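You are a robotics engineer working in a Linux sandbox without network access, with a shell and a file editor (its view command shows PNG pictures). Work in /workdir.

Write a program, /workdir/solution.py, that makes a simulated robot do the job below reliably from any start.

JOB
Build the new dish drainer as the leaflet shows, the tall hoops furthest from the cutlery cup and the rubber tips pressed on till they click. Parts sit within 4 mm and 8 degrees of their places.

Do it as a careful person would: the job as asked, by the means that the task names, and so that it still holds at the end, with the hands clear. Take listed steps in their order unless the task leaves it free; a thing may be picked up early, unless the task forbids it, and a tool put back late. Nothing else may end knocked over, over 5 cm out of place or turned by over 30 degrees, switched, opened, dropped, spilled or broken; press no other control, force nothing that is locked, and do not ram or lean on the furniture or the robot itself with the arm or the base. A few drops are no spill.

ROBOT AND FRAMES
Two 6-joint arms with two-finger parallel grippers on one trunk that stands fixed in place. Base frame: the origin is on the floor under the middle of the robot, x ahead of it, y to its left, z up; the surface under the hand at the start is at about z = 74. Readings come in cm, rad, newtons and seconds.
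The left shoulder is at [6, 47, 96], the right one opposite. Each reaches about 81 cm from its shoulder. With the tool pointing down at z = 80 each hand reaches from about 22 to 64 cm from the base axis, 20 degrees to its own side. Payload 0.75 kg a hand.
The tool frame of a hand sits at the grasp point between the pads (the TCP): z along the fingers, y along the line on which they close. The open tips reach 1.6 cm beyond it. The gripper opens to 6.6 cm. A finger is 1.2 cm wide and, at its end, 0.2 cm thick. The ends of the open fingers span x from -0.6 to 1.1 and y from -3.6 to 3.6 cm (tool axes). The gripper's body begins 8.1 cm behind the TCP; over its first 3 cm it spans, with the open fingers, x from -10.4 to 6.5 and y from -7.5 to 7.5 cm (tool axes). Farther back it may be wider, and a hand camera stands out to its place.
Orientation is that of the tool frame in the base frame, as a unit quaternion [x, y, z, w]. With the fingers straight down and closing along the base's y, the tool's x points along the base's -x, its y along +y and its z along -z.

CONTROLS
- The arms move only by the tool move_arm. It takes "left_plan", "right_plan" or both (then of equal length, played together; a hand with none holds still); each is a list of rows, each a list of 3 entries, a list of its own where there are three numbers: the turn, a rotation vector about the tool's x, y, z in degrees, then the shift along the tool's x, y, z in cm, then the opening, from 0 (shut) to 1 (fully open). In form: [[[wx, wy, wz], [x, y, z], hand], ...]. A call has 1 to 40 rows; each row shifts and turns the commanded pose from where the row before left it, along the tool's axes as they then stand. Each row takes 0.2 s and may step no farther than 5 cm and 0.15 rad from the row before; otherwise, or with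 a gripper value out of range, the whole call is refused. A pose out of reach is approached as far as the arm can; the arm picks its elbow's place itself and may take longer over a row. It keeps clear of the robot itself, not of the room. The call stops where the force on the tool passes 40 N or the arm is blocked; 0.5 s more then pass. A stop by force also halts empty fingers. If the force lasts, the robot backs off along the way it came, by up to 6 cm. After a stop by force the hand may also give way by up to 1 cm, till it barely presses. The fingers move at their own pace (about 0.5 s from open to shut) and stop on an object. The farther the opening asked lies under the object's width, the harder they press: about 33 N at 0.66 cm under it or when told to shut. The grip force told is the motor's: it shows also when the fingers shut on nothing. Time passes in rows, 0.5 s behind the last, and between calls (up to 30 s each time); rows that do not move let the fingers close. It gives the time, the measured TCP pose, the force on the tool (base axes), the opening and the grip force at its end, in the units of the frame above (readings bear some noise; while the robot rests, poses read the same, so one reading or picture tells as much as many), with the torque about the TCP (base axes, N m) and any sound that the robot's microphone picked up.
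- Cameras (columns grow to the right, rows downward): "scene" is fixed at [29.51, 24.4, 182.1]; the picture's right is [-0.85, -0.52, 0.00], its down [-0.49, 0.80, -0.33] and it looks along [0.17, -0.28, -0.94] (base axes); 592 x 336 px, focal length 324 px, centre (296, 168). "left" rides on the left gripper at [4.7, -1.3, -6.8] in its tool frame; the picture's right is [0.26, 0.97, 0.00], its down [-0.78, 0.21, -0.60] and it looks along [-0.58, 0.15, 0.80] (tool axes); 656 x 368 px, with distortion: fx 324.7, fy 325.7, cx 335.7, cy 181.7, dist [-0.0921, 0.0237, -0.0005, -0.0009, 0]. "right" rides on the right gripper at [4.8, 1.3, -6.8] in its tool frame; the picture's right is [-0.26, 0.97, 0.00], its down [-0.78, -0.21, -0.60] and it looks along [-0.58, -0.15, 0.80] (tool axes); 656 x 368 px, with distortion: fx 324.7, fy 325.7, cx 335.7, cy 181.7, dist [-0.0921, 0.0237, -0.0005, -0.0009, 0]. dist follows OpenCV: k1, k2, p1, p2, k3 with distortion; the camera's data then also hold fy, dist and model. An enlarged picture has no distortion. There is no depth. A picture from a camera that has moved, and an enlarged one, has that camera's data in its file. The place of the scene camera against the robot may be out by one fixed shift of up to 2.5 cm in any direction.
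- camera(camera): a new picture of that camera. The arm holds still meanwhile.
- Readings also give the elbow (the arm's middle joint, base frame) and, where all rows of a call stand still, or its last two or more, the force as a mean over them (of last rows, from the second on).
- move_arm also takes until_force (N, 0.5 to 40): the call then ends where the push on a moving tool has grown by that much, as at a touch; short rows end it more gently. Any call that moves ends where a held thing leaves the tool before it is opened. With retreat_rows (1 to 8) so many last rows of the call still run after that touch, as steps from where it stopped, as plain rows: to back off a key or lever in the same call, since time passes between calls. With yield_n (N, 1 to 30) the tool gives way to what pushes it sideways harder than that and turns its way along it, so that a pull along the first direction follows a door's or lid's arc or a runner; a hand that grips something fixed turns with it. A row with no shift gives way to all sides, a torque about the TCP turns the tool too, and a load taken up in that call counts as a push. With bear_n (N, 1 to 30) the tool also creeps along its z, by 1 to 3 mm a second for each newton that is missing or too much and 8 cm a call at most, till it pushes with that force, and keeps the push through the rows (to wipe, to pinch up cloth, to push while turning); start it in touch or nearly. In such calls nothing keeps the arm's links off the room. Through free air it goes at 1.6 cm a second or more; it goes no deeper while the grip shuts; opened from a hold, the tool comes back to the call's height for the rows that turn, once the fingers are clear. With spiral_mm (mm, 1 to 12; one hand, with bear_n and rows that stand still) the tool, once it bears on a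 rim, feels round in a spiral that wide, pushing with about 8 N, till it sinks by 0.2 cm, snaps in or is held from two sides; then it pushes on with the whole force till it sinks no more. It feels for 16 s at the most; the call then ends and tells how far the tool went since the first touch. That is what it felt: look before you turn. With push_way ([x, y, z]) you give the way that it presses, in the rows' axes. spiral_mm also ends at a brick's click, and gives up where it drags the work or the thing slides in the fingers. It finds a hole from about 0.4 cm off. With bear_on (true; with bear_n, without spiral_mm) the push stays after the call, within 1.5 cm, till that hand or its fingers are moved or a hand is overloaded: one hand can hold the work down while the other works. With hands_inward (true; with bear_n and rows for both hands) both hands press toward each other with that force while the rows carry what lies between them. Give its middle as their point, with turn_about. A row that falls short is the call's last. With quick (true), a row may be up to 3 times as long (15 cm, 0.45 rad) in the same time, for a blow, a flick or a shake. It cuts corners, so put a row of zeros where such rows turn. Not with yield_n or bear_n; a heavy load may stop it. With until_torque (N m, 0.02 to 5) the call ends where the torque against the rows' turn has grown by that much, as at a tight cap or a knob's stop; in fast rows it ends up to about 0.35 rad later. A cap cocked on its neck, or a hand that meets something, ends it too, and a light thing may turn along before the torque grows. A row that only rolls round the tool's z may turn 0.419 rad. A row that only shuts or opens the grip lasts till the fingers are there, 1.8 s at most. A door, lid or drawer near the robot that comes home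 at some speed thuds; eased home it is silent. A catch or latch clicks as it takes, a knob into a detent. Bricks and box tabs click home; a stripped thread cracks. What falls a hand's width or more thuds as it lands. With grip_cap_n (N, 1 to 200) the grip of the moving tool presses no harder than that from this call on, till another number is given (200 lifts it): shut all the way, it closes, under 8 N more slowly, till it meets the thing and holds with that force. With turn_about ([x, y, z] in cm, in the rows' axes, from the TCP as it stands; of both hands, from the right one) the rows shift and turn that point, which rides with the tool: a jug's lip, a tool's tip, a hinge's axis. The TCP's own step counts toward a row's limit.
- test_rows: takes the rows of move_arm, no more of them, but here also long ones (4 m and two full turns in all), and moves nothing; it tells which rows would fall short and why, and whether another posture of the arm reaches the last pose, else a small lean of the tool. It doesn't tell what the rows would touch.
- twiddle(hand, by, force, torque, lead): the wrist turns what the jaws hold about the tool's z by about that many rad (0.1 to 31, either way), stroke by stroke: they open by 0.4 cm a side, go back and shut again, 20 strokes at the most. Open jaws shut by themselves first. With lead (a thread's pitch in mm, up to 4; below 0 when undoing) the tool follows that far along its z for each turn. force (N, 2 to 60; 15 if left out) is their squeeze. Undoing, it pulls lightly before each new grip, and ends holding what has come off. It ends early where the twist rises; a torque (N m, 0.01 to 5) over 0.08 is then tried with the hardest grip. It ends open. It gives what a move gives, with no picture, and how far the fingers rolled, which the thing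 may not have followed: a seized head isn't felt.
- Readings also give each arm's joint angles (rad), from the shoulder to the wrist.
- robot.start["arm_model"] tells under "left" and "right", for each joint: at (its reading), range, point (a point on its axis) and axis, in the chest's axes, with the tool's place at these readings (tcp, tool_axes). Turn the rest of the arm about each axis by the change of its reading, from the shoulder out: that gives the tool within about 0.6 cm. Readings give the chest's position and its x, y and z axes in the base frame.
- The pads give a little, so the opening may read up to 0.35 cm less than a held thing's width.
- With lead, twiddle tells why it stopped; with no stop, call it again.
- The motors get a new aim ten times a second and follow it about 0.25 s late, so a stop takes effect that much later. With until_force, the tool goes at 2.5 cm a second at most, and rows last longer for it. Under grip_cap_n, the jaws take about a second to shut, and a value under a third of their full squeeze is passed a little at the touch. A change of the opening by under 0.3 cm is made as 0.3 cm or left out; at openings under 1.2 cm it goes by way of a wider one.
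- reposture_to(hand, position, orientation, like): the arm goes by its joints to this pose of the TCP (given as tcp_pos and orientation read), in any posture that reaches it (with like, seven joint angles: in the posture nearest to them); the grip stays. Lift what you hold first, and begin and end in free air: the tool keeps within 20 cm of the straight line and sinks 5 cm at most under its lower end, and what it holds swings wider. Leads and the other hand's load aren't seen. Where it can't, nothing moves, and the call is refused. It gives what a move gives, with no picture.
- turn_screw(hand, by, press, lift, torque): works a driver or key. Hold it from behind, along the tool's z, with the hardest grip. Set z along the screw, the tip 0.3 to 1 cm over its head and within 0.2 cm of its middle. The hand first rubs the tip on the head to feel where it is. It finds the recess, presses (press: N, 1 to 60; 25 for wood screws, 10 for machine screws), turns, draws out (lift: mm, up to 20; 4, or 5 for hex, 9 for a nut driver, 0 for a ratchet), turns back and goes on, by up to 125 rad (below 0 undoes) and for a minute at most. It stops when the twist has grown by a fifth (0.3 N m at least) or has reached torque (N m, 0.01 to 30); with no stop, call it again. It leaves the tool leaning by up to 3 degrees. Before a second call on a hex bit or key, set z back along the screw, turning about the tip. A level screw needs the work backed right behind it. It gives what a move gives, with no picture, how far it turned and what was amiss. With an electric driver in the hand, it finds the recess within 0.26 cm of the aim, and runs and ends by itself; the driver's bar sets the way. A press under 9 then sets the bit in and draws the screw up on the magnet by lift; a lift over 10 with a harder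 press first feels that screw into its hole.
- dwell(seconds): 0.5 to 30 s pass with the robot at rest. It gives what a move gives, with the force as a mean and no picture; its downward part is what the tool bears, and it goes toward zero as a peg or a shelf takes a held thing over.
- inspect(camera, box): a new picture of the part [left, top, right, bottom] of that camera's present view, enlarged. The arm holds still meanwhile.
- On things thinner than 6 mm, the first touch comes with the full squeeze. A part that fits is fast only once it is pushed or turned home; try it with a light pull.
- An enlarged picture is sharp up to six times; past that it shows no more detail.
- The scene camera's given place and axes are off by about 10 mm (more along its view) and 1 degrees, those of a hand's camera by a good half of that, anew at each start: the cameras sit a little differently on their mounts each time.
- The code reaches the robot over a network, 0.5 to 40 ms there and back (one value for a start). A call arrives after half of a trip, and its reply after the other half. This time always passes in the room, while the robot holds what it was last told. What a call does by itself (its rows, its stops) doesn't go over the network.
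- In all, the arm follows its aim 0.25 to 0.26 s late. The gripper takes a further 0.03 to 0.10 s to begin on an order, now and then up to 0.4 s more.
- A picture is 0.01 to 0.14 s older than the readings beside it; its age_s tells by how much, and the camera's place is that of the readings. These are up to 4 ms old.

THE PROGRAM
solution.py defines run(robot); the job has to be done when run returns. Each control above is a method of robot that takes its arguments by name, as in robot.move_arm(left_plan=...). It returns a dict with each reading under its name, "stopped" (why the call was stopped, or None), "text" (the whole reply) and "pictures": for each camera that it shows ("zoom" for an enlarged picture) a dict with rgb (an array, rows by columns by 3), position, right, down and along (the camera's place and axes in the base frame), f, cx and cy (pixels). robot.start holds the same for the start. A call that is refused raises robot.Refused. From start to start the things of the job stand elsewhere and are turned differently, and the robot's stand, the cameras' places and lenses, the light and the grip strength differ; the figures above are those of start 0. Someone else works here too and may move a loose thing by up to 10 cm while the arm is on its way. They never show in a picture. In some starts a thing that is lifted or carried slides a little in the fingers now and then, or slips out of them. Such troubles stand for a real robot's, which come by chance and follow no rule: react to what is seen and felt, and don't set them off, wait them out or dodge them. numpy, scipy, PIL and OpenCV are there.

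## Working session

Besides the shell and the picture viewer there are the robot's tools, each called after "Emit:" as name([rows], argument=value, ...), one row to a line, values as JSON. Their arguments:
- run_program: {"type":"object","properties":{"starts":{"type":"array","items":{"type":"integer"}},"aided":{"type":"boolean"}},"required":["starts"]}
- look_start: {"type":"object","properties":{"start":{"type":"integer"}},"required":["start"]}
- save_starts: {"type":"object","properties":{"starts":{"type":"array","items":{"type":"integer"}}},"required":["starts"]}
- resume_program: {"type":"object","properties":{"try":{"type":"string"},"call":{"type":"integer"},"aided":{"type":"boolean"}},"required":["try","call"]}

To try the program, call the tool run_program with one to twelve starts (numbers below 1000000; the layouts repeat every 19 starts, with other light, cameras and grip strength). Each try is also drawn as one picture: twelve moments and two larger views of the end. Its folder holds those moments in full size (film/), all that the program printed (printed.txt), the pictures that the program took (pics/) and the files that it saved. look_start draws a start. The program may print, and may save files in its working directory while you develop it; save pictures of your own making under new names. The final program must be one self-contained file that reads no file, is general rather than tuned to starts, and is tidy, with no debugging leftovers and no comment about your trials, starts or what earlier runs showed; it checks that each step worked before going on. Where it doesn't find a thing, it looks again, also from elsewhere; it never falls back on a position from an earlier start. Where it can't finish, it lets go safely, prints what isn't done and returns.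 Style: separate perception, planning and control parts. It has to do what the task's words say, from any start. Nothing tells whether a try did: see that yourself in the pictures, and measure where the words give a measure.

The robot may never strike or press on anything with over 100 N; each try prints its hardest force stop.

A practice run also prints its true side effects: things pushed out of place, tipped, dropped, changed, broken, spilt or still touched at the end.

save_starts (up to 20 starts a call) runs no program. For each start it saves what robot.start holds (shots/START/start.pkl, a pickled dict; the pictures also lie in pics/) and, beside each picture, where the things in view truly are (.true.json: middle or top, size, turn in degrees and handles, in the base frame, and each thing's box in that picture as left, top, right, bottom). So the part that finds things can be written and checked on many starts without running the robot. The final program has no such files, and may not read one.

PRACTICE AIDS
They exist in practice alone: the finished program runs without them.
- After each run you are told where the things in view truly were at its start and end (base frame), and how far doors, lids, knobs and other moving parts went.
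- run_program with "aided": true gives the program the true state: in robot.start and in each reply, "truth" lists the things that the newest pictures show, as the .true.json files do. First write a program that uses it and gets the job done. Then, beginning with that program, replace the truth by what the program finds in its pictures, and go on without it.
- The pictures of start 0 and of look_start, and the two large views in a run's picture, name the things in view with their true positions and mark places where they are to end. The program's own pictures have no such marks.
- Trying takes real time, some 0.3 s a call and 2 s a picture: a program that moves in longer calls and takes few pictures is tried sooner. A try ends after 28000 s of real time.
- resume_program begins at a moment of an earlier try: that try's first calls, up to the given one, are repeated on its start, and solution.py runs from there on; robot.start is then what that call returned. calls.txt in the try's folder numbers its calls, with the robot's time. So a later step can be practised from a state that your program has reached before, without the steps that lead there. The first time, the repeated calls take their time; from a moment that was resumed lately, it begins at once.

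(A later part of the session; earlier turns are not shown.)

```bash
cd /workdir; for f in src/46* src/50* src/52* src/54* ; do echo "#### $f"; cat $f; done
```

```text
#### src/46_search.py
# ======================================================================================
# Perception: finding parts
# ======================================================================================
class Search:
    """Finds parts in a box by how surely their materials fill its cells in several views at once."""

    CELL = 0.35
    CONTRAST = {"black": 1.0, "beech": 0.5, "teal": 0.7}

    def __init__(self, views, low, high, table):
        self.views, self.low, self.table = views, np.asarray(low, float), table
        self.random = np.random.default_rng(0)
        cells = np.stack(np.meshgrid(*map(np.arange, low, high, [self.CELL] * 3), indexing="ij"), axis=-1)
        self.pixels = [view.project(cells).astype(np.float32) for view in views]
        self.scales = [view.focal[0] / np.linalg.norm(cells.mean(axis=(0, 1, 2)) - view.pose[:3, 3]) for view in views]

    def _filling(self, material, width):
        """From 0 to 1 for each cell: how surely it lies in a thing of this material that is no wider than width."""
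        sums = 0
        for view, pixels, scale in zip(self.views, self.pixels, self.scales):
            hidden = (view.cover[..., 1] >= 0) & (view.cover[..., 1] != MATERIALS.index("deck"))
            free = 1 - cv2.dilate(hidden.astype(np.uint8), np.ones((5, 5))).astype(np.float32)
            free[[0, -1]] = free[:, [0, -1]] = 0
            tone = cv2.GaussianBlur(view.tone(material), (0, 0), 0.8)
            rise = cv2.morphologyEx(tone, cv2.MORPH_TOPHAT, np.ones((int(width * scale) | 1,) * 2))
            sums = sums + sample(np.dstack([np.clip(rise / self.CONTRAST[material] * 1.5 - 0.5, 0, 1) * free, free]), pixels)
        return sums[..., 0] / (sums[..., 1] + 0.7)

    def _scores(self, fillings, body, turns, places):
        total = 0
        for material, points in body.core.items():
            cells = ((points @ turns.swapaxes(1, 2) + (places - self.low)[:, None]) / self.CELL + 1.5).astype(int)
            filling = fillings[material]
            total = total + filling.take(np.ravel_multi_index(cells.T, filling.shape, mode="clip")).sum(axis=0)
        return total / sum(map(len, body.core.values()))

    def _proposals(self, body, upright):
        """Poses at which the body is well filled, the best first."""
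        width = 3.0 * np.sort(body.high - body.low)[0] + 1.5 if len(body.pieces) > 1 else 1.8 * np.median(body.high - body.low)
        fillings = {material: np.pad(self._filling(material, width), 1) for material in body.core}
        material, points = max(body.core.items(), key=lambda item: len(item[1]))
        seeds = (np.argwhere(fillings[material] > 0.4) - 1) * self.CELL + self.low
        if not len(seeds):
            return []
        random, count = self.random, 60000
        turns = Rotation.from_rotvec(np.outer(random.uniform(-np.pi, np.pi, count), Z))
        if not upright:
            rests = Rotation.from_rotvec(np.array([0 * X, X, -X, Y, -Y, 2 * X]) * np.pi / 2)[random.integers(6, size=count)]
            turns = turns * Rotation.from_rotvec(random.normal(size=(count, 3)) * random.uniform(0, 0.8, (count, 1)) ** 2) * rests
        turns = turns.as_matrix()
        places = random.choice(seeds, count) - np.einsum("nij,nj->ni", turns, random.choice(points, count))
        free = np.array([0, 0, 1, 1, 1, 0] if upright else [1] * 6)
        if upright:
            places[:, 2] = self.table + TRAY_FLOOR
        scores = self._scores(fillings, body, turns, places)
        best = np.argsort(-scores)[:600]
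        turns, places, scores = turns[best], places[best], scores[best]
        for size in np.geomspace(0.6, 0.1, 60):
            steps = random.normal(size=(len(best), 6)) * free * np.repeat([0.2, 1], 3) * size
            new_turns = Rotation.from_rotvec(steps[:, :3]).as_matrix() @ turns
            new_places = places + steps[:, 3:] + (turns - new_turns) @ body.middle
            new_scores = self._scores(fillings, body, new_turns, new_places)
            better = new_scores > scores
            turns[better], places[better], scores[better] = new_turns[better], new_places[better], new_scores[better]
        middles, chosen = places + turns @ body.middle, []
        for k in np.argsort(-scores):
            if scores[k] > 0.3 and all(np.linalg.norm(middles[k] - middles[other]) > 1.5 for other in chosen):
                chosen.append(k)
        return [pose(turns[k], places[k]) for k in chosen]

    def find(self, kind, most, things, upright):
        """The poses of up to so many parts of this kind, apart from these known (body, pose) pairs."""
        for view in self.views:
            covered(view, things)
        body, fits, found = kind.body, [], []
        for guess in self._proposals(body, upright)[:2 * most + 6]:
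            if upright:
                subject = Subject(body, guess, guess, (0.03, 0.03, 0.08, 0.4, 0.4, 0.1), guess[2, 3] + holder_height(kind))
            else:
                subject = Subject(body, guess, guess @ pose(None, body.middle), (0.1, 0.1, 0.1, 0.4, 0.4, 0.4), 0)
            fits.append(Fit(self.views, subject))
        for fit in sorted(fits, key=lambda fit: -fit.quality):
            core = apply(fit.pose, np.vstack(list(body.core.values())))
            free = all(other.clearance(frame, core, 1.0) > 0 for other, frame in things + [(body, f) for f in found])
            if fit.quality > 0.4 and fit.doubt < 0.4 and free:
                found.append(fit.pose)
        return found[:most]
#### src/50_world.py
# ======================================================================================
# Planning: what is where, and free ways through it
# ======================================================================================
ROOMY = 2.4


class Part:
    """One part of the kit: lying loose, held by an arm, or standing on the deck."""

    def __init__(self, world, kind, frame):
        self.world, self.kind, self.body = world, kind, kind.body
        self.holder, self.grasp, self.placed = None, None, False
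        self.relative = frame

    @property
    def base(self):
        return self.holder.tool if self.holder else self.world.deck if self.placed else np.eye(4)

    @property
    def pose(self):
        return self.base @ self.relative

    @pose.setter
    def pose(self, frame):
        self.relative = inverse(self.base) @ frame

    def pass_to(self, holder, grasp=None, placed=False):
        frame = self.pose
        self.holder, self.grasp, self.placed = holder, grasp, placed
        self.pose = frame


class World:
    """The arms, the deck and the parts, and the space in which nothing is known yet."""

    def __init__(self, arms):
        self.arms, self.parts = arms, []
        self.table, self.deck, self.leaflet = TABLE_Z, None, None
        self.unknown = [(Body([("deck", block((20, -80, TABLE_Z), (90, 80, TABLE_Z + 13.5)))]), np.eye(4))]

    def other(self, arm):
        return self.arms[OTHER[arm.hand]]

    def held_by(self, arm):
        return next((part for part in self.parts if part.holder is arm), None)

    def seat_pose(self, seat):
        return (seat.base.part.pose if seat.base else self.deck) @ seat.relative

    def things(self, without=()):
        """The (body, pose) pairs of the parts and the deck's fittings."""
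        parts = [(part.body, part.pose) for part in self.parts if part not in without]
        return parts + [(DECK, self.deck)] * (self.deck is not None and DECK not in without)

    def robot_in_view(self, arm, q):
        """What of the robot may show in this arm's camera when it stands at readings q."""
        return [(finger_body(arm.opening), arm.chain.tool(q)), (PLATFORM, np.eye(4)), *self.other(arm).shape()]


class Space:
    """What one arm, and the part that it may carry, has to keep clear of."""

    # Room to be left in addition by the three links, the palm, the fingers and a carried part.
    EXTRA = (1.2, 1.2, 0.8, 0.6, 0.0, 0.0)

    def __init__(self, world, arm, without=(), others=None, loaded=True):
        self.arm, self.floor, held = arm, world.table + TRAY_FLOOR, world.held_by(arm)
        self.carried = (held.body, held.relative) if held and loaded else None
        things = world.things([*without, held]) + (world.other(arm).shape() if others is None else others)
        self.clouds = [apply(frame, body.cloud) for body, frame in things]
        self.lows = np.array([cloud.min(axis=0) for cloud in self.clouds]).reshape(-1, 3)
        self.highs = np.array([cloud.max(axis=0) for cloud in self.clouds]).reshape(-1, 3)
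        solids = [(PLATFORM, np.eye(4)), *world.unknown]
        solids += [(body, frame) for body, frame in [(DECK_PLATE, world.deck), (LEAFLET, world.leaflet)] if frame is not None]
        self.solids = [(body, inverse(frame)) for body, frame in solids]

    def clearance(self, q, opening, enough=ROOMY):
        things = self.arm.shape(q, opening)
        if self.carried:
            things.append((self.carried[0], things[-1][1] @ self.carried[1]))
        placed = [apply(frame, body.corners) for body, frame in things]
        if things[1][0].distances(apply(inverse(things[1][1]), placed[3])).min() < 1.0:
            return -1.0
        ends = np.vstack(placed[2:])
        spare = np.repeat(np.subtract(0.7, 2 * np.array(self.EXTRA[2:len(placed)])), list(map(len, placed[2:])))
        least = min(enough, (ends[:, 2] - self.floor + spare).min(),
                    *((body.distances(apply(back, ends)) + spare).min() for body, back in self.solids))
        for (body, frame), corners, extra in zip(things, placed, self.EXTRA):
            near = np.all((self.lows < corners.max(axis=0) + least + extra)
                          & (self.highs > corners.min(axis=0) - least - extra), axis=1)
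            if least > 0 and near.any():
                points = np.vstack([self.clouds[k] for k in np.nonzero(near)[0]])
                least = body.clearance(frame, points, least + extra) - extra
        return least

    def roomy(self, q, opening):
        return self.clearance(q, opening) > ROOMY - 0.01

    def way_out(self, tool, direction, opening, least=0.0):
        """The nearest pose in this direction that is roomy, or else the roomiest within reach."""
        chain, best = self.arm.chain, (-np.inf, tool)
        last = chain.reach(tool)
        for distance in np.arange(least, 18):
            there = shifted(tool, direction * distance)
            q = chain.reach(there)
            if chain.room(q) < -0.03 or abs(q - last).max() > 0.8:
                break
            last, clearance = q, self.clearance(q, opening)
            if clearance > best[0] - 0.02:
                best = (clearance, there)
            if clearance > ROOMY - 0.01:
                break
        return best[1]

    def passable(self, start, end, opening, need):
        count = int(np.sum(abs(end - start) * [60, 60, 50, 25, 30, 13]) / max(1.7 * need, 1.2)) + 1
        shares = sorted(np.arange(1, count + 1) / count, key=lambda share: abs(share - 0.5))
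        return all(self.clearance(start + (end - start) * share, opening, need + 0.01) >= need for share in shares)

    def route(self, start, end, opening):
        """Joint waypoints from start to end that keep clear, or None."""
        need = 0.85 * min(self.clearance(start, opening), self.clearance(end, opening)) - 0.05
        if self.passable(start, end, opening, need):
            return [end]
        random = np.random.default_rng(0)
        for attempt in range(150):
            scatter = np.array([0.5, 0.3, 0.6, 0.2, 0.5, 0.2]) * min(attempt / 10, 1)
            bases = [start + (end - start) * random.uniform(0.1, 0.9)] if attempt % 3 == 0 else [start, end]
            ways = [q + (0.15 + attempt / 200) * (random.normal(size=6) * scatter - np.eye(6)[1]) for q in bases]
            if all(self.arm.chain.room(q) > 0 and self.clearance(q, opening) >= need for q in ways):
                if all(self.passable(a, b, opening, need) for a, b in zip([start, *ways], [*ways, end])):
                    return [*ways, end]
        return None
#### src/52_sights.py
# ======================================================================================
# Planning: where to look from
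# ======================================================================================
def travel_cost(start, end):
    return np.sum(abs(end - start) * [1, 1, 1, 0.5, 0.5, 0.3], axis=-1)


class Sights:
    """Chooses the postures from which a hand's camera learns the most."""

    def __init__(self, world):
        self.world, self.random = world, np.random.default_rng(0)

    def around(self, arm, target, distances, steepest, count, scatter=0.0):
        """Roomy postures from which the camera is aimed at target, leaning no farther than steepest."""
        random, space = self.random, Space(self.world, arm)
        for stretch in (1.0, 1.3):
            tools = [arm.camera.aimed(target + random.uniform(-scatter, scatter, 3) * [1, 1, 0],
                                      random.uniform(*distances) * stretch,
                                      bearing(random.uniform(-np.pi, np.pi), steepest * random.uniform() ** 0.6),
                                      random.normal(size=3)) for _ in range(20 * count)]
            postures = arm.chain.reach(np.array(tools))
            postures = postures[(arm.chain.room(postures) > 0.08) & (abs(postures[:, 3]) < 2.2)]
            yield from (q for q in postures if space.roomy(q, arm.opening))

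    def _preview(self, arm, q, things):
        view = arm.camera.preview(q)
        view.blockers = self.world.robot_in_view(arm, q)
        return covered(view, things)

    def for_subject(self, arm, subject, things, known, steepest):
        """Postures, the best first, each with what is known of the subject's pose after a look from there."""
        body, ranked = subject.body, []
        middle, size = apply(subject.guess, body.middle), np.linalg.norm(body.high - body.low)
        distances = np.array([15, 27]) + min(size, 25) * 0.35
        postures = [arm.q] + list(itertools.islice(self.around(arm, middle, distances, steepest, 30), 30))
        for q in postures:
            view = self._preview(arm, q, things)
            slopes = Outline(view, body, subject.guess, subject.floor).slopes(subject.pivot)
            noise = (0.005 * np.linalg.norm(middle - view.pose[:3, 3])) ** 2 + len(slopes) * 0.015 ** 2
            after = known + slopes.T @ slopes / noise
            cost = np.log(doubt(subject, np.linalg.inv(after))) + 0.04 * travel_cost(arm.q, q) - 0.1 * np.log(len(slopes) + 1)
            if len(slopes) >= Fit.FEWEST / 2:
                ranked.append((cost, q, after))
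        return [entry[1:] for entry in sorted(ranked, key=lambda entry: entry[0])]

    def for_region(self, arm, points, known):
        """Postures, the best first, each with how well these points are pinned down after a look from there."""
        things, ranked = self.world.things([DECK]), []
        for q in itertools.islice(self.around(arm, points.mean(axis=0), (30, 44), 0.9, 40, 7.0), 40):
            view = self._preview(arm, q, things)
            pixels, depth = view.project(points), view.depth(points)
            near, material = lookup(view.cover, pixels).T
            seen = view.inside(pixels, 5) & (near > depth - 1) & (material != MATERIALS.index("robot"))
            rays = unit(points - view.pose[:3, 3])
            after = known + (np.eye(3) - rays[:, :, None] * rays[:, None]) * (seen * np.minimum(38 / depth, 1))[:, None, None]
            gain = np.mean(np.log(np.minimum(np.linalg.eigvalsh(after), 2) + 0.1))
            ranked.append((0.01 * travel_cost(arm.q, q) - gain, q, after))
        return [entry[1:] for entry in sorted(ranked, key=lambda entry: entry[0])]
#### src/54_grasps.py
# ======================================================================================
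# Planning: grasps
# ======================================================================================
STAND_OFF = 4.5


class Grasp:
    """A tool pose in a part's frame. Risk rates how surely it holds, skew how badly it suits putting the part in."""

    def __init__(self, kind, frame, width, risk=0.0, skew=0.0):
        self.kind, self.frame, self.width, self.risk, self.skew = kind, frame, width, risk, skew
        self.opening = min(width + 1.25, FULL_OPENING)

    def hand(self, hand, back=0.0):
        frame = backed(self.frame, back)
        return [(palm_body(hand), frame), (finger_body(self.opening), frame)]

    def fits(self):
        """Whether the open hand gets there without touching the part."""
        return all(body.clearance(frame, self.kind.body.cloud, 1.0) > 0.25
                   for hand, back in [("left", 0), ("right", 0), ("left", STAND_OFF / 2)] for body, frame in self.hand(hand, back))


def pinches(kind, point, outward, along, width, pitches, leans=(0,), risk=0.0, depths=(0.4, 1.0)):
    """Grasps of this point that come from outward, leaned about along and pitched toward it by these degrees."""
    for leaned, pitch, flip, depth in itertools.product(np.radians(leans), np.radians(pitches), (1, -1), depths):
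        closing = cross(along, outward)
        turn = rotation(along * leaned) @ rotation(-closing * pitch) @ axes(-outward, flip * closing)
        slant = np.arccos(np.clip(-turn[2, 2], -1, 1))
        yield Grasp(kind, pose(turn, point) @ pose(None, [-0.15, 0, -depth]), width, risk + 0.5 * (depth - 0.4),
                    0.6 * slant ** 2 + 3 * turn[2, 1] ** 2 + 0.12 * np.hypot(*point[:2]))


@functools.cache
def grasps(kind):
    """All grasps of a kind of part, but for those that its turns give."""
    top, wire, wide = kind.body.high[2], 0.55, range(-60, 61, 15)
    leans, flat = (-30, -15, 0, 15, 30), (-90, -60, 60, 90)
    if kind in (TALL_HOOP, LOW_HOOP):
        bar, slope = top - wire / 2, unit([1, 0, 1])
        sites = [([x, 0, bar], Z, X, wire, wide, leans) for x in (0, 1.2, 2.3)]
        sites += [([2.5, 0, bar - 2] + 2 * slope, slope, cross(Y, slope), wire, range(-45, 46, 15), (-15, 0, 15), 0.2),
                  ([4.5, 0, bar - 3], X, Z, wire, range(-45, 46, 15), (0,), 0.3)]
        sites += [(*site, wire, (-40, -20, 0, 20, 40), flat, 0.5, (1.4,)) for site in [([0, 0, bar], Z, X), ([4.5, 0, bar - 3.5], X, Z)]]
    elif kind is HANDLE:
        sites = [([x, 0, top - 0.8], Z, X, 1.6, wide, leans) for x in (0, 1.6, 3.1)]
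        sites += [([x, 0, top - 0.8], Z, X, 1.6, (-40, -20, 0, 20, 40), flat, 0.3, (1.1,)) for x in (0, 2.5)]
    elif kind is POST:
        sites = [([0, 0, z], X, Z, 1.36, range(-45, 91, 15), (0,), 0.0, (0.4, 1.15)) for z in (10.2, 8.5, 6.3, 3.8)]
    elif kind is TIP:
        sites = [([0, 0, 1.15], X, Z, 1.86, range(-60, 91, 10), (0,), 0.0, (0.9, 1.15))]
    elif kind is DIVIDER:
        sites = [([x, 0, top - 0.9], Z, X, 0.36, range(-75, 76, 15)) for x in (0, 0.8)]
        sites += [([1.5, 0, z], X, Z, 0.36, range(-45, 46, 15), (0,), 0.2) for z in (2.0, 5.5)]
    else:
        x, y, z = kind.body.high - [0.15, 0.15, 0.75]
        sites = [([share * x, 0, z], Z, X, 2 * y + 0.3, wide) for share in (0, 0.45)]
        sites += [([x, 0, z], Z, Y, 0.3, wide, (0,), 0.3), ([x / 2, y, z], Z, X, 0.3, wide, (0,), 0.3),
                  ([-x / 2, y, z], Z, X, 0.3, wide, (0,), 0.3)]
    return [grasp for site in sites for grasp in pinches(kind, *site)]


def turns(kind):
    return np.array([pose(rot_z(2 * np.pi * k / kind.turns)) for k in range(kind.turns)])


def hands_apart(first, second, hand):
    """How far two hands stay from each other while a part goes from the first grasp, of this hand, to the second."""
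    least = 1.5
    for back, other_back in [(0, 0), (0, STAND_OFF / 2), (STAND_OFF / 2, 0), (0, STAND_OFF), (STAND_OFF, 0)]:
        for (body, frame), extra in zip(first.hand(hand, back), (0.6, 0.0)):
            points = np.vstack([apply(at, other.cloud) for other, at in second.hand(OTHER[hand], other_back)])
            least = body.clearance(frame, points, least + extra) - extra
            if least < 0:
                return least
    return least


# An arm with a grasp on a part that has the pose frame.
Hold = collections.namedtuple("Hold", "cost arm grasp frame")


class Stances:
    """The ways in which one arm can grip a part at one pose, or let it go there."""

    def __init__(self, space, choices, frame):
        kind, chain = choices[0].kind, space.arm.chain
        self.space, self.choices, self.frames, self.holds = space, choices, frame @ turns(kind), {}
        tools = self.frames @ np.array([grasp.frame for grasp in choices])[:, None]
        stops = np.array([tools] * 6)
        for stop, (back, rise) in zip(stops, [(0, 0), (0.5, 0), (1, 0), (0, 3), (0, kind.depth + 6), (1, 5)]):
            stop[..., :3, 3] += rise * Z - back * STAND_OFF * tools[..., :3, 2]
        self.postures = chain.reach(stops)
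        room = chain.room(self.postures).min(axis=0)
        lowest = (tools[..., 2, :3] @ finger_body(2.0).corners.T).min(axis=-1) + tools[..., 2, 3]
        usable = ((room > 0.01) & (abs(self.postures - self.postures[0]).max(axis=(0, -1)) < 0.9)
                  & (lowest > apply(frame, kind.body.corners)[:, 2].min() - 0.1))
        self.strain = np.where(usable, 3 * np.maximum(0.25 - room, 0) + 0.06 * self.postures[0, ..., 3] ** 2, np.inf)
        self.least = self.strain.min(axis=1)

    def hold(self, index):
        """The best hold with this one of the grasps; its cost is infinite if there is none."""
        if index not in self.holds:
            grasp = self.choices[index]
            best = Hold(np.inf, self.space.arm, grasp, None)
            for turn in np.argsort(self.strain[index]):
                if self.strain[index, turn] > best.cost - 0.2 or np.isinf(self.strain[index, turn]) or not grasp.fits:
                    break
                clearance = 0.9
                for q in self.postures[:4, index, turn]:
                    clearance = self.space.clearance(q, grasp.opening, clearance) if clearance > 0.15 else 0.0
                cost = self.strain[index, turn] + 4 * (0.9 - clearance) ** 2
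                if clearance > 0.15 and cost < best.cost:
                    best = Hold(cost, self.space.arm, grasp, self.frames[turn])
            self.holds[index] = best
        return self.holds[index]

    def best(self, extras, count):
        """The best holds, with these costs of their grasps added."""
        found = []
        for index in np.argsort(self.least + extras):
            bound = self.least[index] + extras[index]
            if np.isinf(bound) or sum(hold.cost < bound for hold in found) >= count:
                break
            hold = self.hold(index)
            found += [hold._replace(cost=hold.cost + extras[index])] * bool(np.isfinite(hold.cost))
        return sorted(found, key=lambda hold: hold.cost)[:count]
```

```bash
cd /workdir; for f in src/56* src/70* src/72* src/74* ; do echo "#### $f"; cat $f; done
```

```text
#### src/56_plan.py
# ======================================================================================
# Planning: how a part gets to its place
# ======================================================================================
# A part is held by first, and goes to second by this way: "insert", "rest" or "pass".
Plan = collections.namedtuple("Plan", "cost first way second")
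NO_PLAN = Plan(np.inf, None, None, None)


def cheapest(plans):
    return min(plans, key=lambda plan: plan.cost, default=NO_PLAN)


class Planner:
    """Plans the way of one part to a pose: in one hand, from hand to hand, or by a rest on the table."""

    PASS_COST, REST_COST = 1.6, 2.5

    def __init__(self, world, part, goal):
        self.world, self.part, self.goal, self.kind = world, part, goal, part.kind
        self.spaces = {hand: Space(world, arm, [part], [], loaded=False) for hand, arm in world.arms.items()}
        self.all = grasps(part.kind)
        if part.holder:
            now = part.grasp
            self.first, self.starts = [Grasp(self.kind, inverse(part.relative), now.width, now.risk, now.skew)], {}
            self.first[0].fits = True
        else:
            self.first, self.starts = self.all, self._stances(self.all, part.pose)

    def _stances(self, choices, frame, hands=HANDS):
        return {hand: Stances(self.spaces[hand], choices, frame) for hand in hands}

    def _carry(self, starts, choices, frame, way):
        """The best plan that takes the part to frame in one hand; without starts it is in that hand already."""
        best = NO_PLAN
        for hand, ends in self._stances(choices, frame, starts or [self.part.holder.hand]).items():
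            extras = np.array([grasp.risk + grasp.skew for grasp in choices])
            bounds = extras + ends.least + (starts[hand].least if starts else 0)
            for index in np.argsort(bounds):
                if bounds[index] >= best.cost - 0.1:
                    break
                end = ends.hold(index)
                if extras[index] + end.cost < best.cost:
                    start = starts[hand].hold(index) if starts else self._present()
                    best = cheapest([best, Plan(extras[index] + start.cost + end.cost, start, way, end)])
        return best

    def _present(self):
        return Hold(0.0, self.part.holder, self.first[0], self.part.pose)

    def _firsts(self, hand):
        if self.part.holder:
            return [self._present()] * (self.part.holder.hand == hand)
        return self.starts[hand].best(np.array([grasp.risk + 0.1 * grasp.skew for grasp in self.all]), 60)

    def meeting(self, first, second):
        """A pose of the part in the air at which the arms of these two holds can both grip it, or None."""
        holds = (first, second)
        a, b = (hold.grasp.frame for hold in holds)
        own = pose(axes(a[:3, 2] + b[:3, 2] + 1e-3 * a[:3, 0], a[:3, 2] - b[:3, 2]), (a[:3, 3] + b[:3, 3]) / 2)
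        frames = np.array([pose(rot_z(yaw) @ rot_x(roll) @ axes(bearing(0, tilt), Y * SIDE[first.arm.hand]), [x, 0, 0])
                           for yaw in (-0.4, 0, 0.4) for roll in (-0.4, 0, 0.4) for tilt in np.arange(-0.6, 2.0, 0.3)
                           for x in (30, 37, 44)]) @ inverse(own)
        frames[:, 2, 3] += self.world.table + 23
        postures = [hold.arm.chain.reach(frames @ np.array([hold.grasp.frame, backed(hold.grasp.frame, 9)])[:, None])
                    for hold in holds]
        room = np.min([hold.arm.chain.room(qs).min(axis=0) for hold, qs in zip(holds, postures)], axis=0)
        costs = sum(0.1 * qs[0, :, 3] ** 2 + 0.02 * qs[0, :, 5] ** 2 for qs in postures) - 2 * np.minimum(room, 0.45)
        for k in [k for k in np.argsort(costs) if room[k] > 0.08][:25]:
            stands = [(qs[0, k], hold.grasp.opening) for hold, qs in zip(holds, postures)]
            if all(self.spaces[hold.arm.hand].roomy(*stand) for hold, stand in zip(holds, stands)):
                if Space(self.world, second.arm, self.world.parts, first.arm.shape(*stands[0])).clearance(*stands[1]) > 0.3:
                    return frames[k]
        return None

    def _pass(self, hand, seconds, limit):
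        """The best plan that costs less than limit and passes the part from this hand to one of these holds."""
        pairs, best = [], NO_PLAN._replace(cost=limit)
        firsts = self._firsts(hand)
        frames = turns(self.kind)[::max(1, self.kind.turns // 12)] @ np.array([hold.grasp.frame for hold in seconds])[:, None]
        for first in firsts:
            spread = np.arccos(np.clip(frames[..., :3, 2] @ first.grasp.frame[:3, 2], -1, 1))
            apart = np.linalg.norm(frames[..., :3, 3] - first.grasp.frame[:3, 3], axis=-1)
            pairs += [(self.PASS_COST + first.cost + seconds[k].cost + 0.8 * max(1.3 - spread[k, turn], 0), first, k, turn)
                      for k, turn in np.argwhere((spread > 0.7) & (apart * np.sin(spread / 2) > 1.7))]
        for bound, first, k, turn in sorted(pairs, key=lambda pair: pair[0])[:2500]:
            if bound >= best.cost - 0.2:
                break
            grasp = copy.copy(seconds[k].grasp)
            grasp.frame = frames[k, turn]
            clearance = hands_apart(first.grasp, grasp, hand)
            cost, second = bound + 1.5 * (1.5 - clearance) ** 2, seconds[k]._replace(grasp=grasp)
            if clearance > 0.5 and cost < best.cost and (frame := self.meeting(first, second)) is not None:
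                best = Plan(cost, first, "pass", second._replace(frame=frame))
        return best if best.way else NO_PLAN

    def _passes(self, limit):
        extras = np.array([grasp.risk + grasp.skew for grasp in self.all])
        for hand in HANDS:
            if self._firsts(hand):
                seconds = Stances(self.spaces[OTHER[hand]], self.all, self.goal).best(extras, 60)
                if seconds:
                    yield self._pass(hand, seconds, limit)

    def _rests(self):
        """Plans that set the part down on the free table in front of the deck, where a hand can take it on."""
        size = self.kind.body.high[0]
        for u, v in sorted(itertools.product((0, -5, 5, -10, 10), (2.5, 5, 9)), key=lambda spot: abs(spot[0]) + abs(spot[1] - 5)):
            spot = self.world.deck @ pose(None, [u, -12 - size - v, 0])
            if spot[0, 3] - size > 23.5 and all(body.clearance(frame, spot[None, :3, 3], 9) > size + 3 for body, frame in self.world.things([self.part])):
                down = self._carry(self.starts, self.first, spot, "rest")
                if down.way and (on := self._carry(self._stances(self.all, spot), self.all, self.goal, "insert")).way:
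                    yield down._replace(cost=self.REST_COST + down.cost + on.cost)

    def plan(self, limit=np.inf):
        """The best plan, if it costs less than limit."""
        best = self._carry(self.starts, self.first, self.goal, "insert")
        if self.kind is not TIP and min(best.cost, limit) > self.PASS_COST + 0.5:
            best = cheapest([best, *self._passes(min(best.cost, limit))])
        if self.kind.stands and min(best.cost, limit) > self.REST_COST + 1.5:
            best = cheapest([best, *itertools.islice(self._rests(), 2)])
        return best
#### src/70_arm.py
# ======================================================================================
# Control: one arm
# ======================================================================================
class Arm:
    """Drives one arm by its joints, making up for their sag and friction."""

    SAG = np.array([0, 0.015, 0.010, 0.011, 0.007, 0])
    FRICTION = np.array([0.0045, 0.001, 0.0072, 0.0028, 0.0016, 0.0055])
    LOADED_FRICTION = np.array([0, 0.0095, 0, 0, 0, 0])
    STIFFNESS = 100 * np.array([120, 225, 200, 45, 70, 10])

    def __init__(self, robot, hand):
        self.robot, self.hand = robot, hand
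        self.chain = Chain(hand, robot.start)
        self.camera = HandCamera(robot, hand, self.chain)
        self.read(robot.start)
        self.trim, self.way = np.zeros(6), np.zeros(6)
        self.aim, self.jaws, self.in_step = self.q, 1.0, False

    def read(self, reply):
        self.reply = reply
        self.q = joint_reading(reply, self.hand, self.chain)
        self.opening = reply[self.hand + "_opening"]

    @property
    def tool(self):
        return self.chain.tool(self.q)

    def shape(self, q=None, opening=None):
        return arm_things(self.hand, self.chain, self.q if q is None else q, self.opening if opening is None else opening)

    def _aim_for(self, q):
        """The command that brings the joints to q, each coming the way it last went."""
        load = self.chain.load(q)
        return q - self.SAG * load + self.way * (self.FRICTION + self.LOADED_FRICTION * abs(load)) + self.trim

    def _rows(self, aim, pace):
        """Rows that take the command to these joint angles."""
        count = 1
        while True:
            poses = [self.chain.forward(self.aim + (aim - self.aim) * k / count) for k in range(count + 1)]
            steps = [inverse(a) @ b for a, b in zip(poses, poses[1:])]
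            worst = max(np.max(np.divide(gap(np.eye(4), step), (4.8, 0.145))) for step in steps) / pace
            if worst <= 1:
                self.aim = aim
                return [[np.degrees(rotation_vector(step[:3, :3])).tolist(), step[:3, 3].tolist(), self.jaws]
                        for step in steps]
            count = max(count + 1, int(count * worst))

    def _still(self, count):
        return [[[0, 0, 0], [0, 0, 0], self.jaws]] * count

    def _play(self, rows):
        for first in range(0, len(rows), 40):
            self.read(self.robot.move_arm(**{self.hand + "_plan": rows[first:first + 40]}))
            if self.reply["stopped"] or "out of reach" in self.reply["text"]:
                self.way[:], self.aim, self.in_step = 0, self.q, False
                raise Trouble(f"the {self.hand} arm stopped: {self.reply['stopped'] or 'out of reach'}")

    def synchronise(self):
        """Makes the robot's command the same as the one kept here. Needs free air."""
        self.trim[:] = 0
        self.aim = self._aim_for(self.q)
        tool = self.chain.forward(self.aim)
        try:
            self.read(self.robot.reposture_to(hand=self.hand, position=tool[:3, 3].tolist(),
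                                              orientation=Rotation.from_matrix(tool[:3, :3]).as_quat().tolist(),
                                              like=np.insert(self.aim, 2, 0).tolist()))
            self.in_step = True
        except self.robot.Refused:
            self.aim = self.q

    def follow(self, path, pace=1.0, pause=0, learn=0.0):
        """Goes through these joint readings, with pause rows of rest at each."""
        rows, last = [], self.q
        for q in path:
            self.way = np.clip((q - last) / 0.0015, -1, 1)
            rows += self._rows(self._aim_for(q), pace) + self._still(pause)
            last = q
        self._play(rows)
        self.trim = np.clip(self.trim + learn * (last - self.q), -0.02, 0.02)

    def readings_for(self, tool):
        return self.chain.exact(tool, self.q)

    def glide(self, tool, speed=6.0):
        """Goes to this pose along a straight line."""
        start, path = self.tool, [self.q]
        count = int(max(np.divide(gap(start, tool), (1.0, 0.08)))) + 1
        for k in range(1, count + 1):
            path.append(self.chain.exact(between(start, tool, k / count), path[-1]))
        if self.chain.room(np.array(path[1:])).min() < -0.12:
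            raise Trouble(f"the {self.hand} arm cannot go straight there")
        self.follow(path[1:], speed / 24)

    def miss(self, tool, points):
        """By how much these points of the tool would have to move for it to be at this pose."""
        return apply(tool, points) - apply(self.tool, points)

    def settle(self, tool, points, tolerance, tries=6):
        """Brings these points of the tool within tolerance of their places. Gives the miss that is left."""
        for attempt in range(tries + 1):
            miss = np.linalg.norm(self.miss(tool, points) * (1, 1, 0.4), axis=1).max()
            if miss < tolerance or attempt == tries:
                return miss
            self.follow([self.readings_for(tool)], learn=0.5)

    def bear(self, q, force):
        """Bends the soft joints so that the tool, held up at readings q, presses straight down with this force."""
        torques = -force * self.chain.jacobian(q)[2]
        self._play(self._rows(self._aim_for(q) + torques / self.STIFFNESS, 0.15))

    def set_jaws(self, opening):
        """Opens or shuts the jaws to this width."""
        jaws = float(np.clip(opening / FULL_OPENING, 0, 1))
        if jaws != self.jaws:
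            self.jaws = jaws
            self._play(self._still(1))
#### src/72_mover.py
# ======================================================================================
# Control: moving through free air
# ======================================================================================
class Mover:
    """Takes the arms from place to place, clear of the things and of each other."""

    def __init__(self, world):
        self.world = world

    def withdraw(self, arm):
        """Takes an arm out from among the things: an empty hand first back along its fingers, and then up."""
        space, held = Space(self.world, arm), self.world.held_by(arm)
        if space.clearance(arm.q, arm.opening) < 0.8 * ROOMY:
            if not held and space.clearance(arm.q, arm.opening) < 0.9:
                arm.glide(backed(arm.tool, STAND_OFF), 5)
            arm.glide(space.way_out(arm.tool, Z, arm.opening), 8)

    def travel(self, arm, q):
        """Goes to these readings. Tells whether there was a way."""
        if not arm.in_step:
            arm.synchronise()
        path = Space(self.world, arm).route(arm.q, q, arm.opening)
        if path is not None and abs(q - arm.q).max() > 0.002:
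            arm.trim *= 0.3
            arm.follow(path, 0.7 if self.world.held_by(arm) else 1.0, pause=1, learn=0.5)
            arm.in_step &= bool(abs(arm.q - q).max() < 0.03)
        return path is not None

    def park(self, arm):
        """Takes an arm up and to its own side."""
        self.withdraw(arm)
        for x, y, z in [(30, 40, 34), (24, 46, 38), (38, 34, 38)]:
            if self.travel(arm, arm.chain.reach(pose(axes(-Z, Y), [x, -y * SIDE[arm.hand], self.world.table + z]))):
                return
        raise Trouble(f"the {arm.hand} arm finds no way aside")

    def bring(self, arm, tool, onward=()):
        """Goes to this pose; the other arm makes room for that, and for going on to the onward poses."""
        other = self.world.other(arm)
        self.withdraw(arm)
        q = arm.chain.exact(tool, arm.chain.reach(tool))
        if not self.world.held_by(other):
            near = Space(self.world, arm, [*self.world.parts, DECK])
            alone = Space(self.world, arm, [*self.world.parts, DECK], [])
            postures = [q, *map(arm.chain.reach, onward)]
            if any(near.clearance(at, arm.opening) < alone.clearance(at, arm.opening) for at in postures):
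                self.park(other)
            if self.travel(arm, q):
                return
            self.park(other)
        if not self.travel(arm, q):
            raise Trouble(f"the {arm.hand} arm finds no free way")
#### src/74_inspector.py
# ======================================================================================
# Control: looking
# ======================================================================================
class Inspector:
    """Moves the hands' cameras to good places and brings the world up to date from what they show."""

    GOOD, FAIR = 0.65, 0.4

    def __init__(self, world, mover):
        self.world, self.mover, self.sights = world, mover, Sights(world)

    def _snap(self, arm, subject=None):
        if subject:
            reach = subject.body.box + np.sign(subject.body.box - subject.body.middle)
            view = arm.camera.zoom(apply(subject.guess, reach), arm.q)
        else:
            view = arm.camera.whole()
        view.blockers = self.world.robot_in_view(arm, view.q)
        return view

    def _free(self, arm):
        self.mover.withdraw(arm)
        arm.set_jaws(FULL_OPENING)

    def _visit(self, arm, ranked):
        """Goes to the best of these postures to which there is a way. Gives what is known after a look from there."""
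        return next((known for q, known in ranked[:5] if self.mover.travel(arm, q)), None)

    def calibrate(self):
        """Finds the deck, and fits both arms and their cameras to pictures of its sockets from many postures."""
        world = self.world
        calibration = Calibration({hand: arm.camera for hand, arm in world.arms.items()})
        for hand, arm in world.arms.items():
            for attempt in range(40):
                if calibration.count(hand) >= 10:
                    break
                found = bool(calibration.stays) and attempt % 8 < 7
                middle = calibration.deck[:3, 3] if found else np.array([46, 0, world.table])
                postures = self.sights.around(arm, middle + [-2, 0, 2], (24, 36), 1.0 if found else 0.6, 10, 5 if found else 3 + attempt / 2)
                if self._visit(arm, [(q, True) for q in itertools.islice(postures, 5)]):
                    if calibration.add(arm.camera.whole(), middle):
                        world.table, world.deck = calibration.table, calibration.deck
                        world.leaflet = stay_pose(calibration.stays[0], world.table)
            if calibration.count(hand) < 6:
                raise Trouble("the deck was not found")
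            self.mover.park(arm)

    def seek(self, arms, middle, reach, wanted, upright):
        """Looks over the table within reach of middle, and takes the wanted parts that it finds into the world."""
        world = self.world
        low, high = np.r_[middle - reach, world.table], np.r_[middle + reach, world.table + 14]
        points = np.array(list(itertools.product(*np.linspace(middle - reach + 4, middle + reach - 4, 7).T, world.table + np.array([1, 8]))))
        known, views = np.zeros((len(points), 3, 3)), []
        for arm in arms:
            self._free(arm)
            for _ in range(6 // len(arms)):
                after = self._visit(arm, self.sights.for_region(arm, points, known))
                if after is not None:
                    known = after
                    views.append(self._snap(arm))
        search = Search(views, low, high, world.table) if len(views) > 1 else None
        for kind, count in wanted.items():
            if search and count:
                world.parts += [Part(world, kind, frame) for frame in search.find(kind, count, world.things(), upright)]

    def measure(self, arm, subject, without, steepest=1.3, fewest=2):
        """The fit of a subject to new pictures from this arm, or None if it does not show."""
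        self._free(arm)
        things, views, fit = self.world.things(without), [], None
        known = np.diag(1 / np.square(subject.spread))
        while len(views) < fewest + 2:
            known = self._visit(arm, self.sights.for_subject(arm, subject, things, known, steepest))
            if known is None:
                break
            views.append(covered(self._snap(arm, subject), things))
            if len(views) >= fewest:
                fit = Fit(views, subject)
                if fit.quality < self.GOOD:
                    wide = Fit(views, subject._replace(spread=np.multiply(subject.spread, 3.5)))
                    fit = max(fit, Fit(views, subject._replace(guess=wide.pose)), key=lambda fit: fit.quality)
                if fit.quality > (self.GOOD if len(views) == fewest else self.FAIR) and fit.doubt < 0.07:
                    break
        return fit if fit and fit.quality > self.FAIR else None

    def in_hand(self, part):
        """Measures with the other hand's camera how a part sits in the fingers."""
        pivot = backed(part.holder.tool, -0.5)
        fit = self.measure(self.world.other(part.holder), Subject(part.body, part.pose, pivot, (0.05, 0.08, 0.04, 0.3, 0.15, 0.3), 0), [part])
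        if not fit:
            raise Lost(part)
        part.pose = fit.pose

    def standing(self, arm, part, hidden):
        """Measures a part that stands upright with so much of its foot out of sight."""
        frame, turn = part.pose, 0.04 if part.kind.turns == 2 else 1e-3
        fit = self.measure(arm, Subject(part.body, frame, frame, (0.04, 0.04, turn, 0.15, 0.15, 0.3), frame[2, 3] + hidden), [part])
        if not fit:
            raise Lost(part)
        part.pose = fit.pose

    def glance(self, arm, part):
        """Checks from where the hand stands that a part is still there, and corrects its pose a little."""
        frame = part.pose
        floor = frame[2, 3] + holder_height(part.kind) if lean(frame) < 0.2 else 0
        subject = Subject(part.body, frame, backed(arm.tool, -STAND_OFF), (0.02, 0.02, 0.03, 0.15, 0.2, 0.06), floor)
        fit = Fit([covered(self._snap(arm), self.world.things([part]))], subject)
        if fit.quality > self.FAIR:
            part.pose = fit.pose
        elif fit.count >= Fit.FEWEST:
            raise Lost(part)

    def deck(self, arm):
        """Checks where the deck stands, and finds it anew if it has been moved. Tells how far it has gone."""
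        world, before = self.world, self.world.deck
        guess, spread = before, (1e-4, 1e-4, 0.008, 0.15, 0.15, 0.03)
        for _ in range(5):
            fit = self.measure(arm, Subject(HOLES, guess, guess, spread, 0), [DECK], 0.8, fewest=1)
            if fit:
                moved = np.linalg.norm((apply(fit.pose, HOLES.box) - apply(before, HOLES.box))[:, :2], axis=1).max()
                if moved > 0.15:
                    world.deck = stay_pose([*fit.pose[:2, 3], heading(fit.pose)], world.table)
                return moved
            places, _ = find_rings(self._snap(arm), world.table + SOCKETS[0, 2], before[:2, 3], hidden=3)
            if pairs := match_sockets(places):
                guess = world.deck = stay_pose(pattern_stay(pairs[0], places[pairs[1]]), world.table)
        raise Trouble("the deck was not found again")
```

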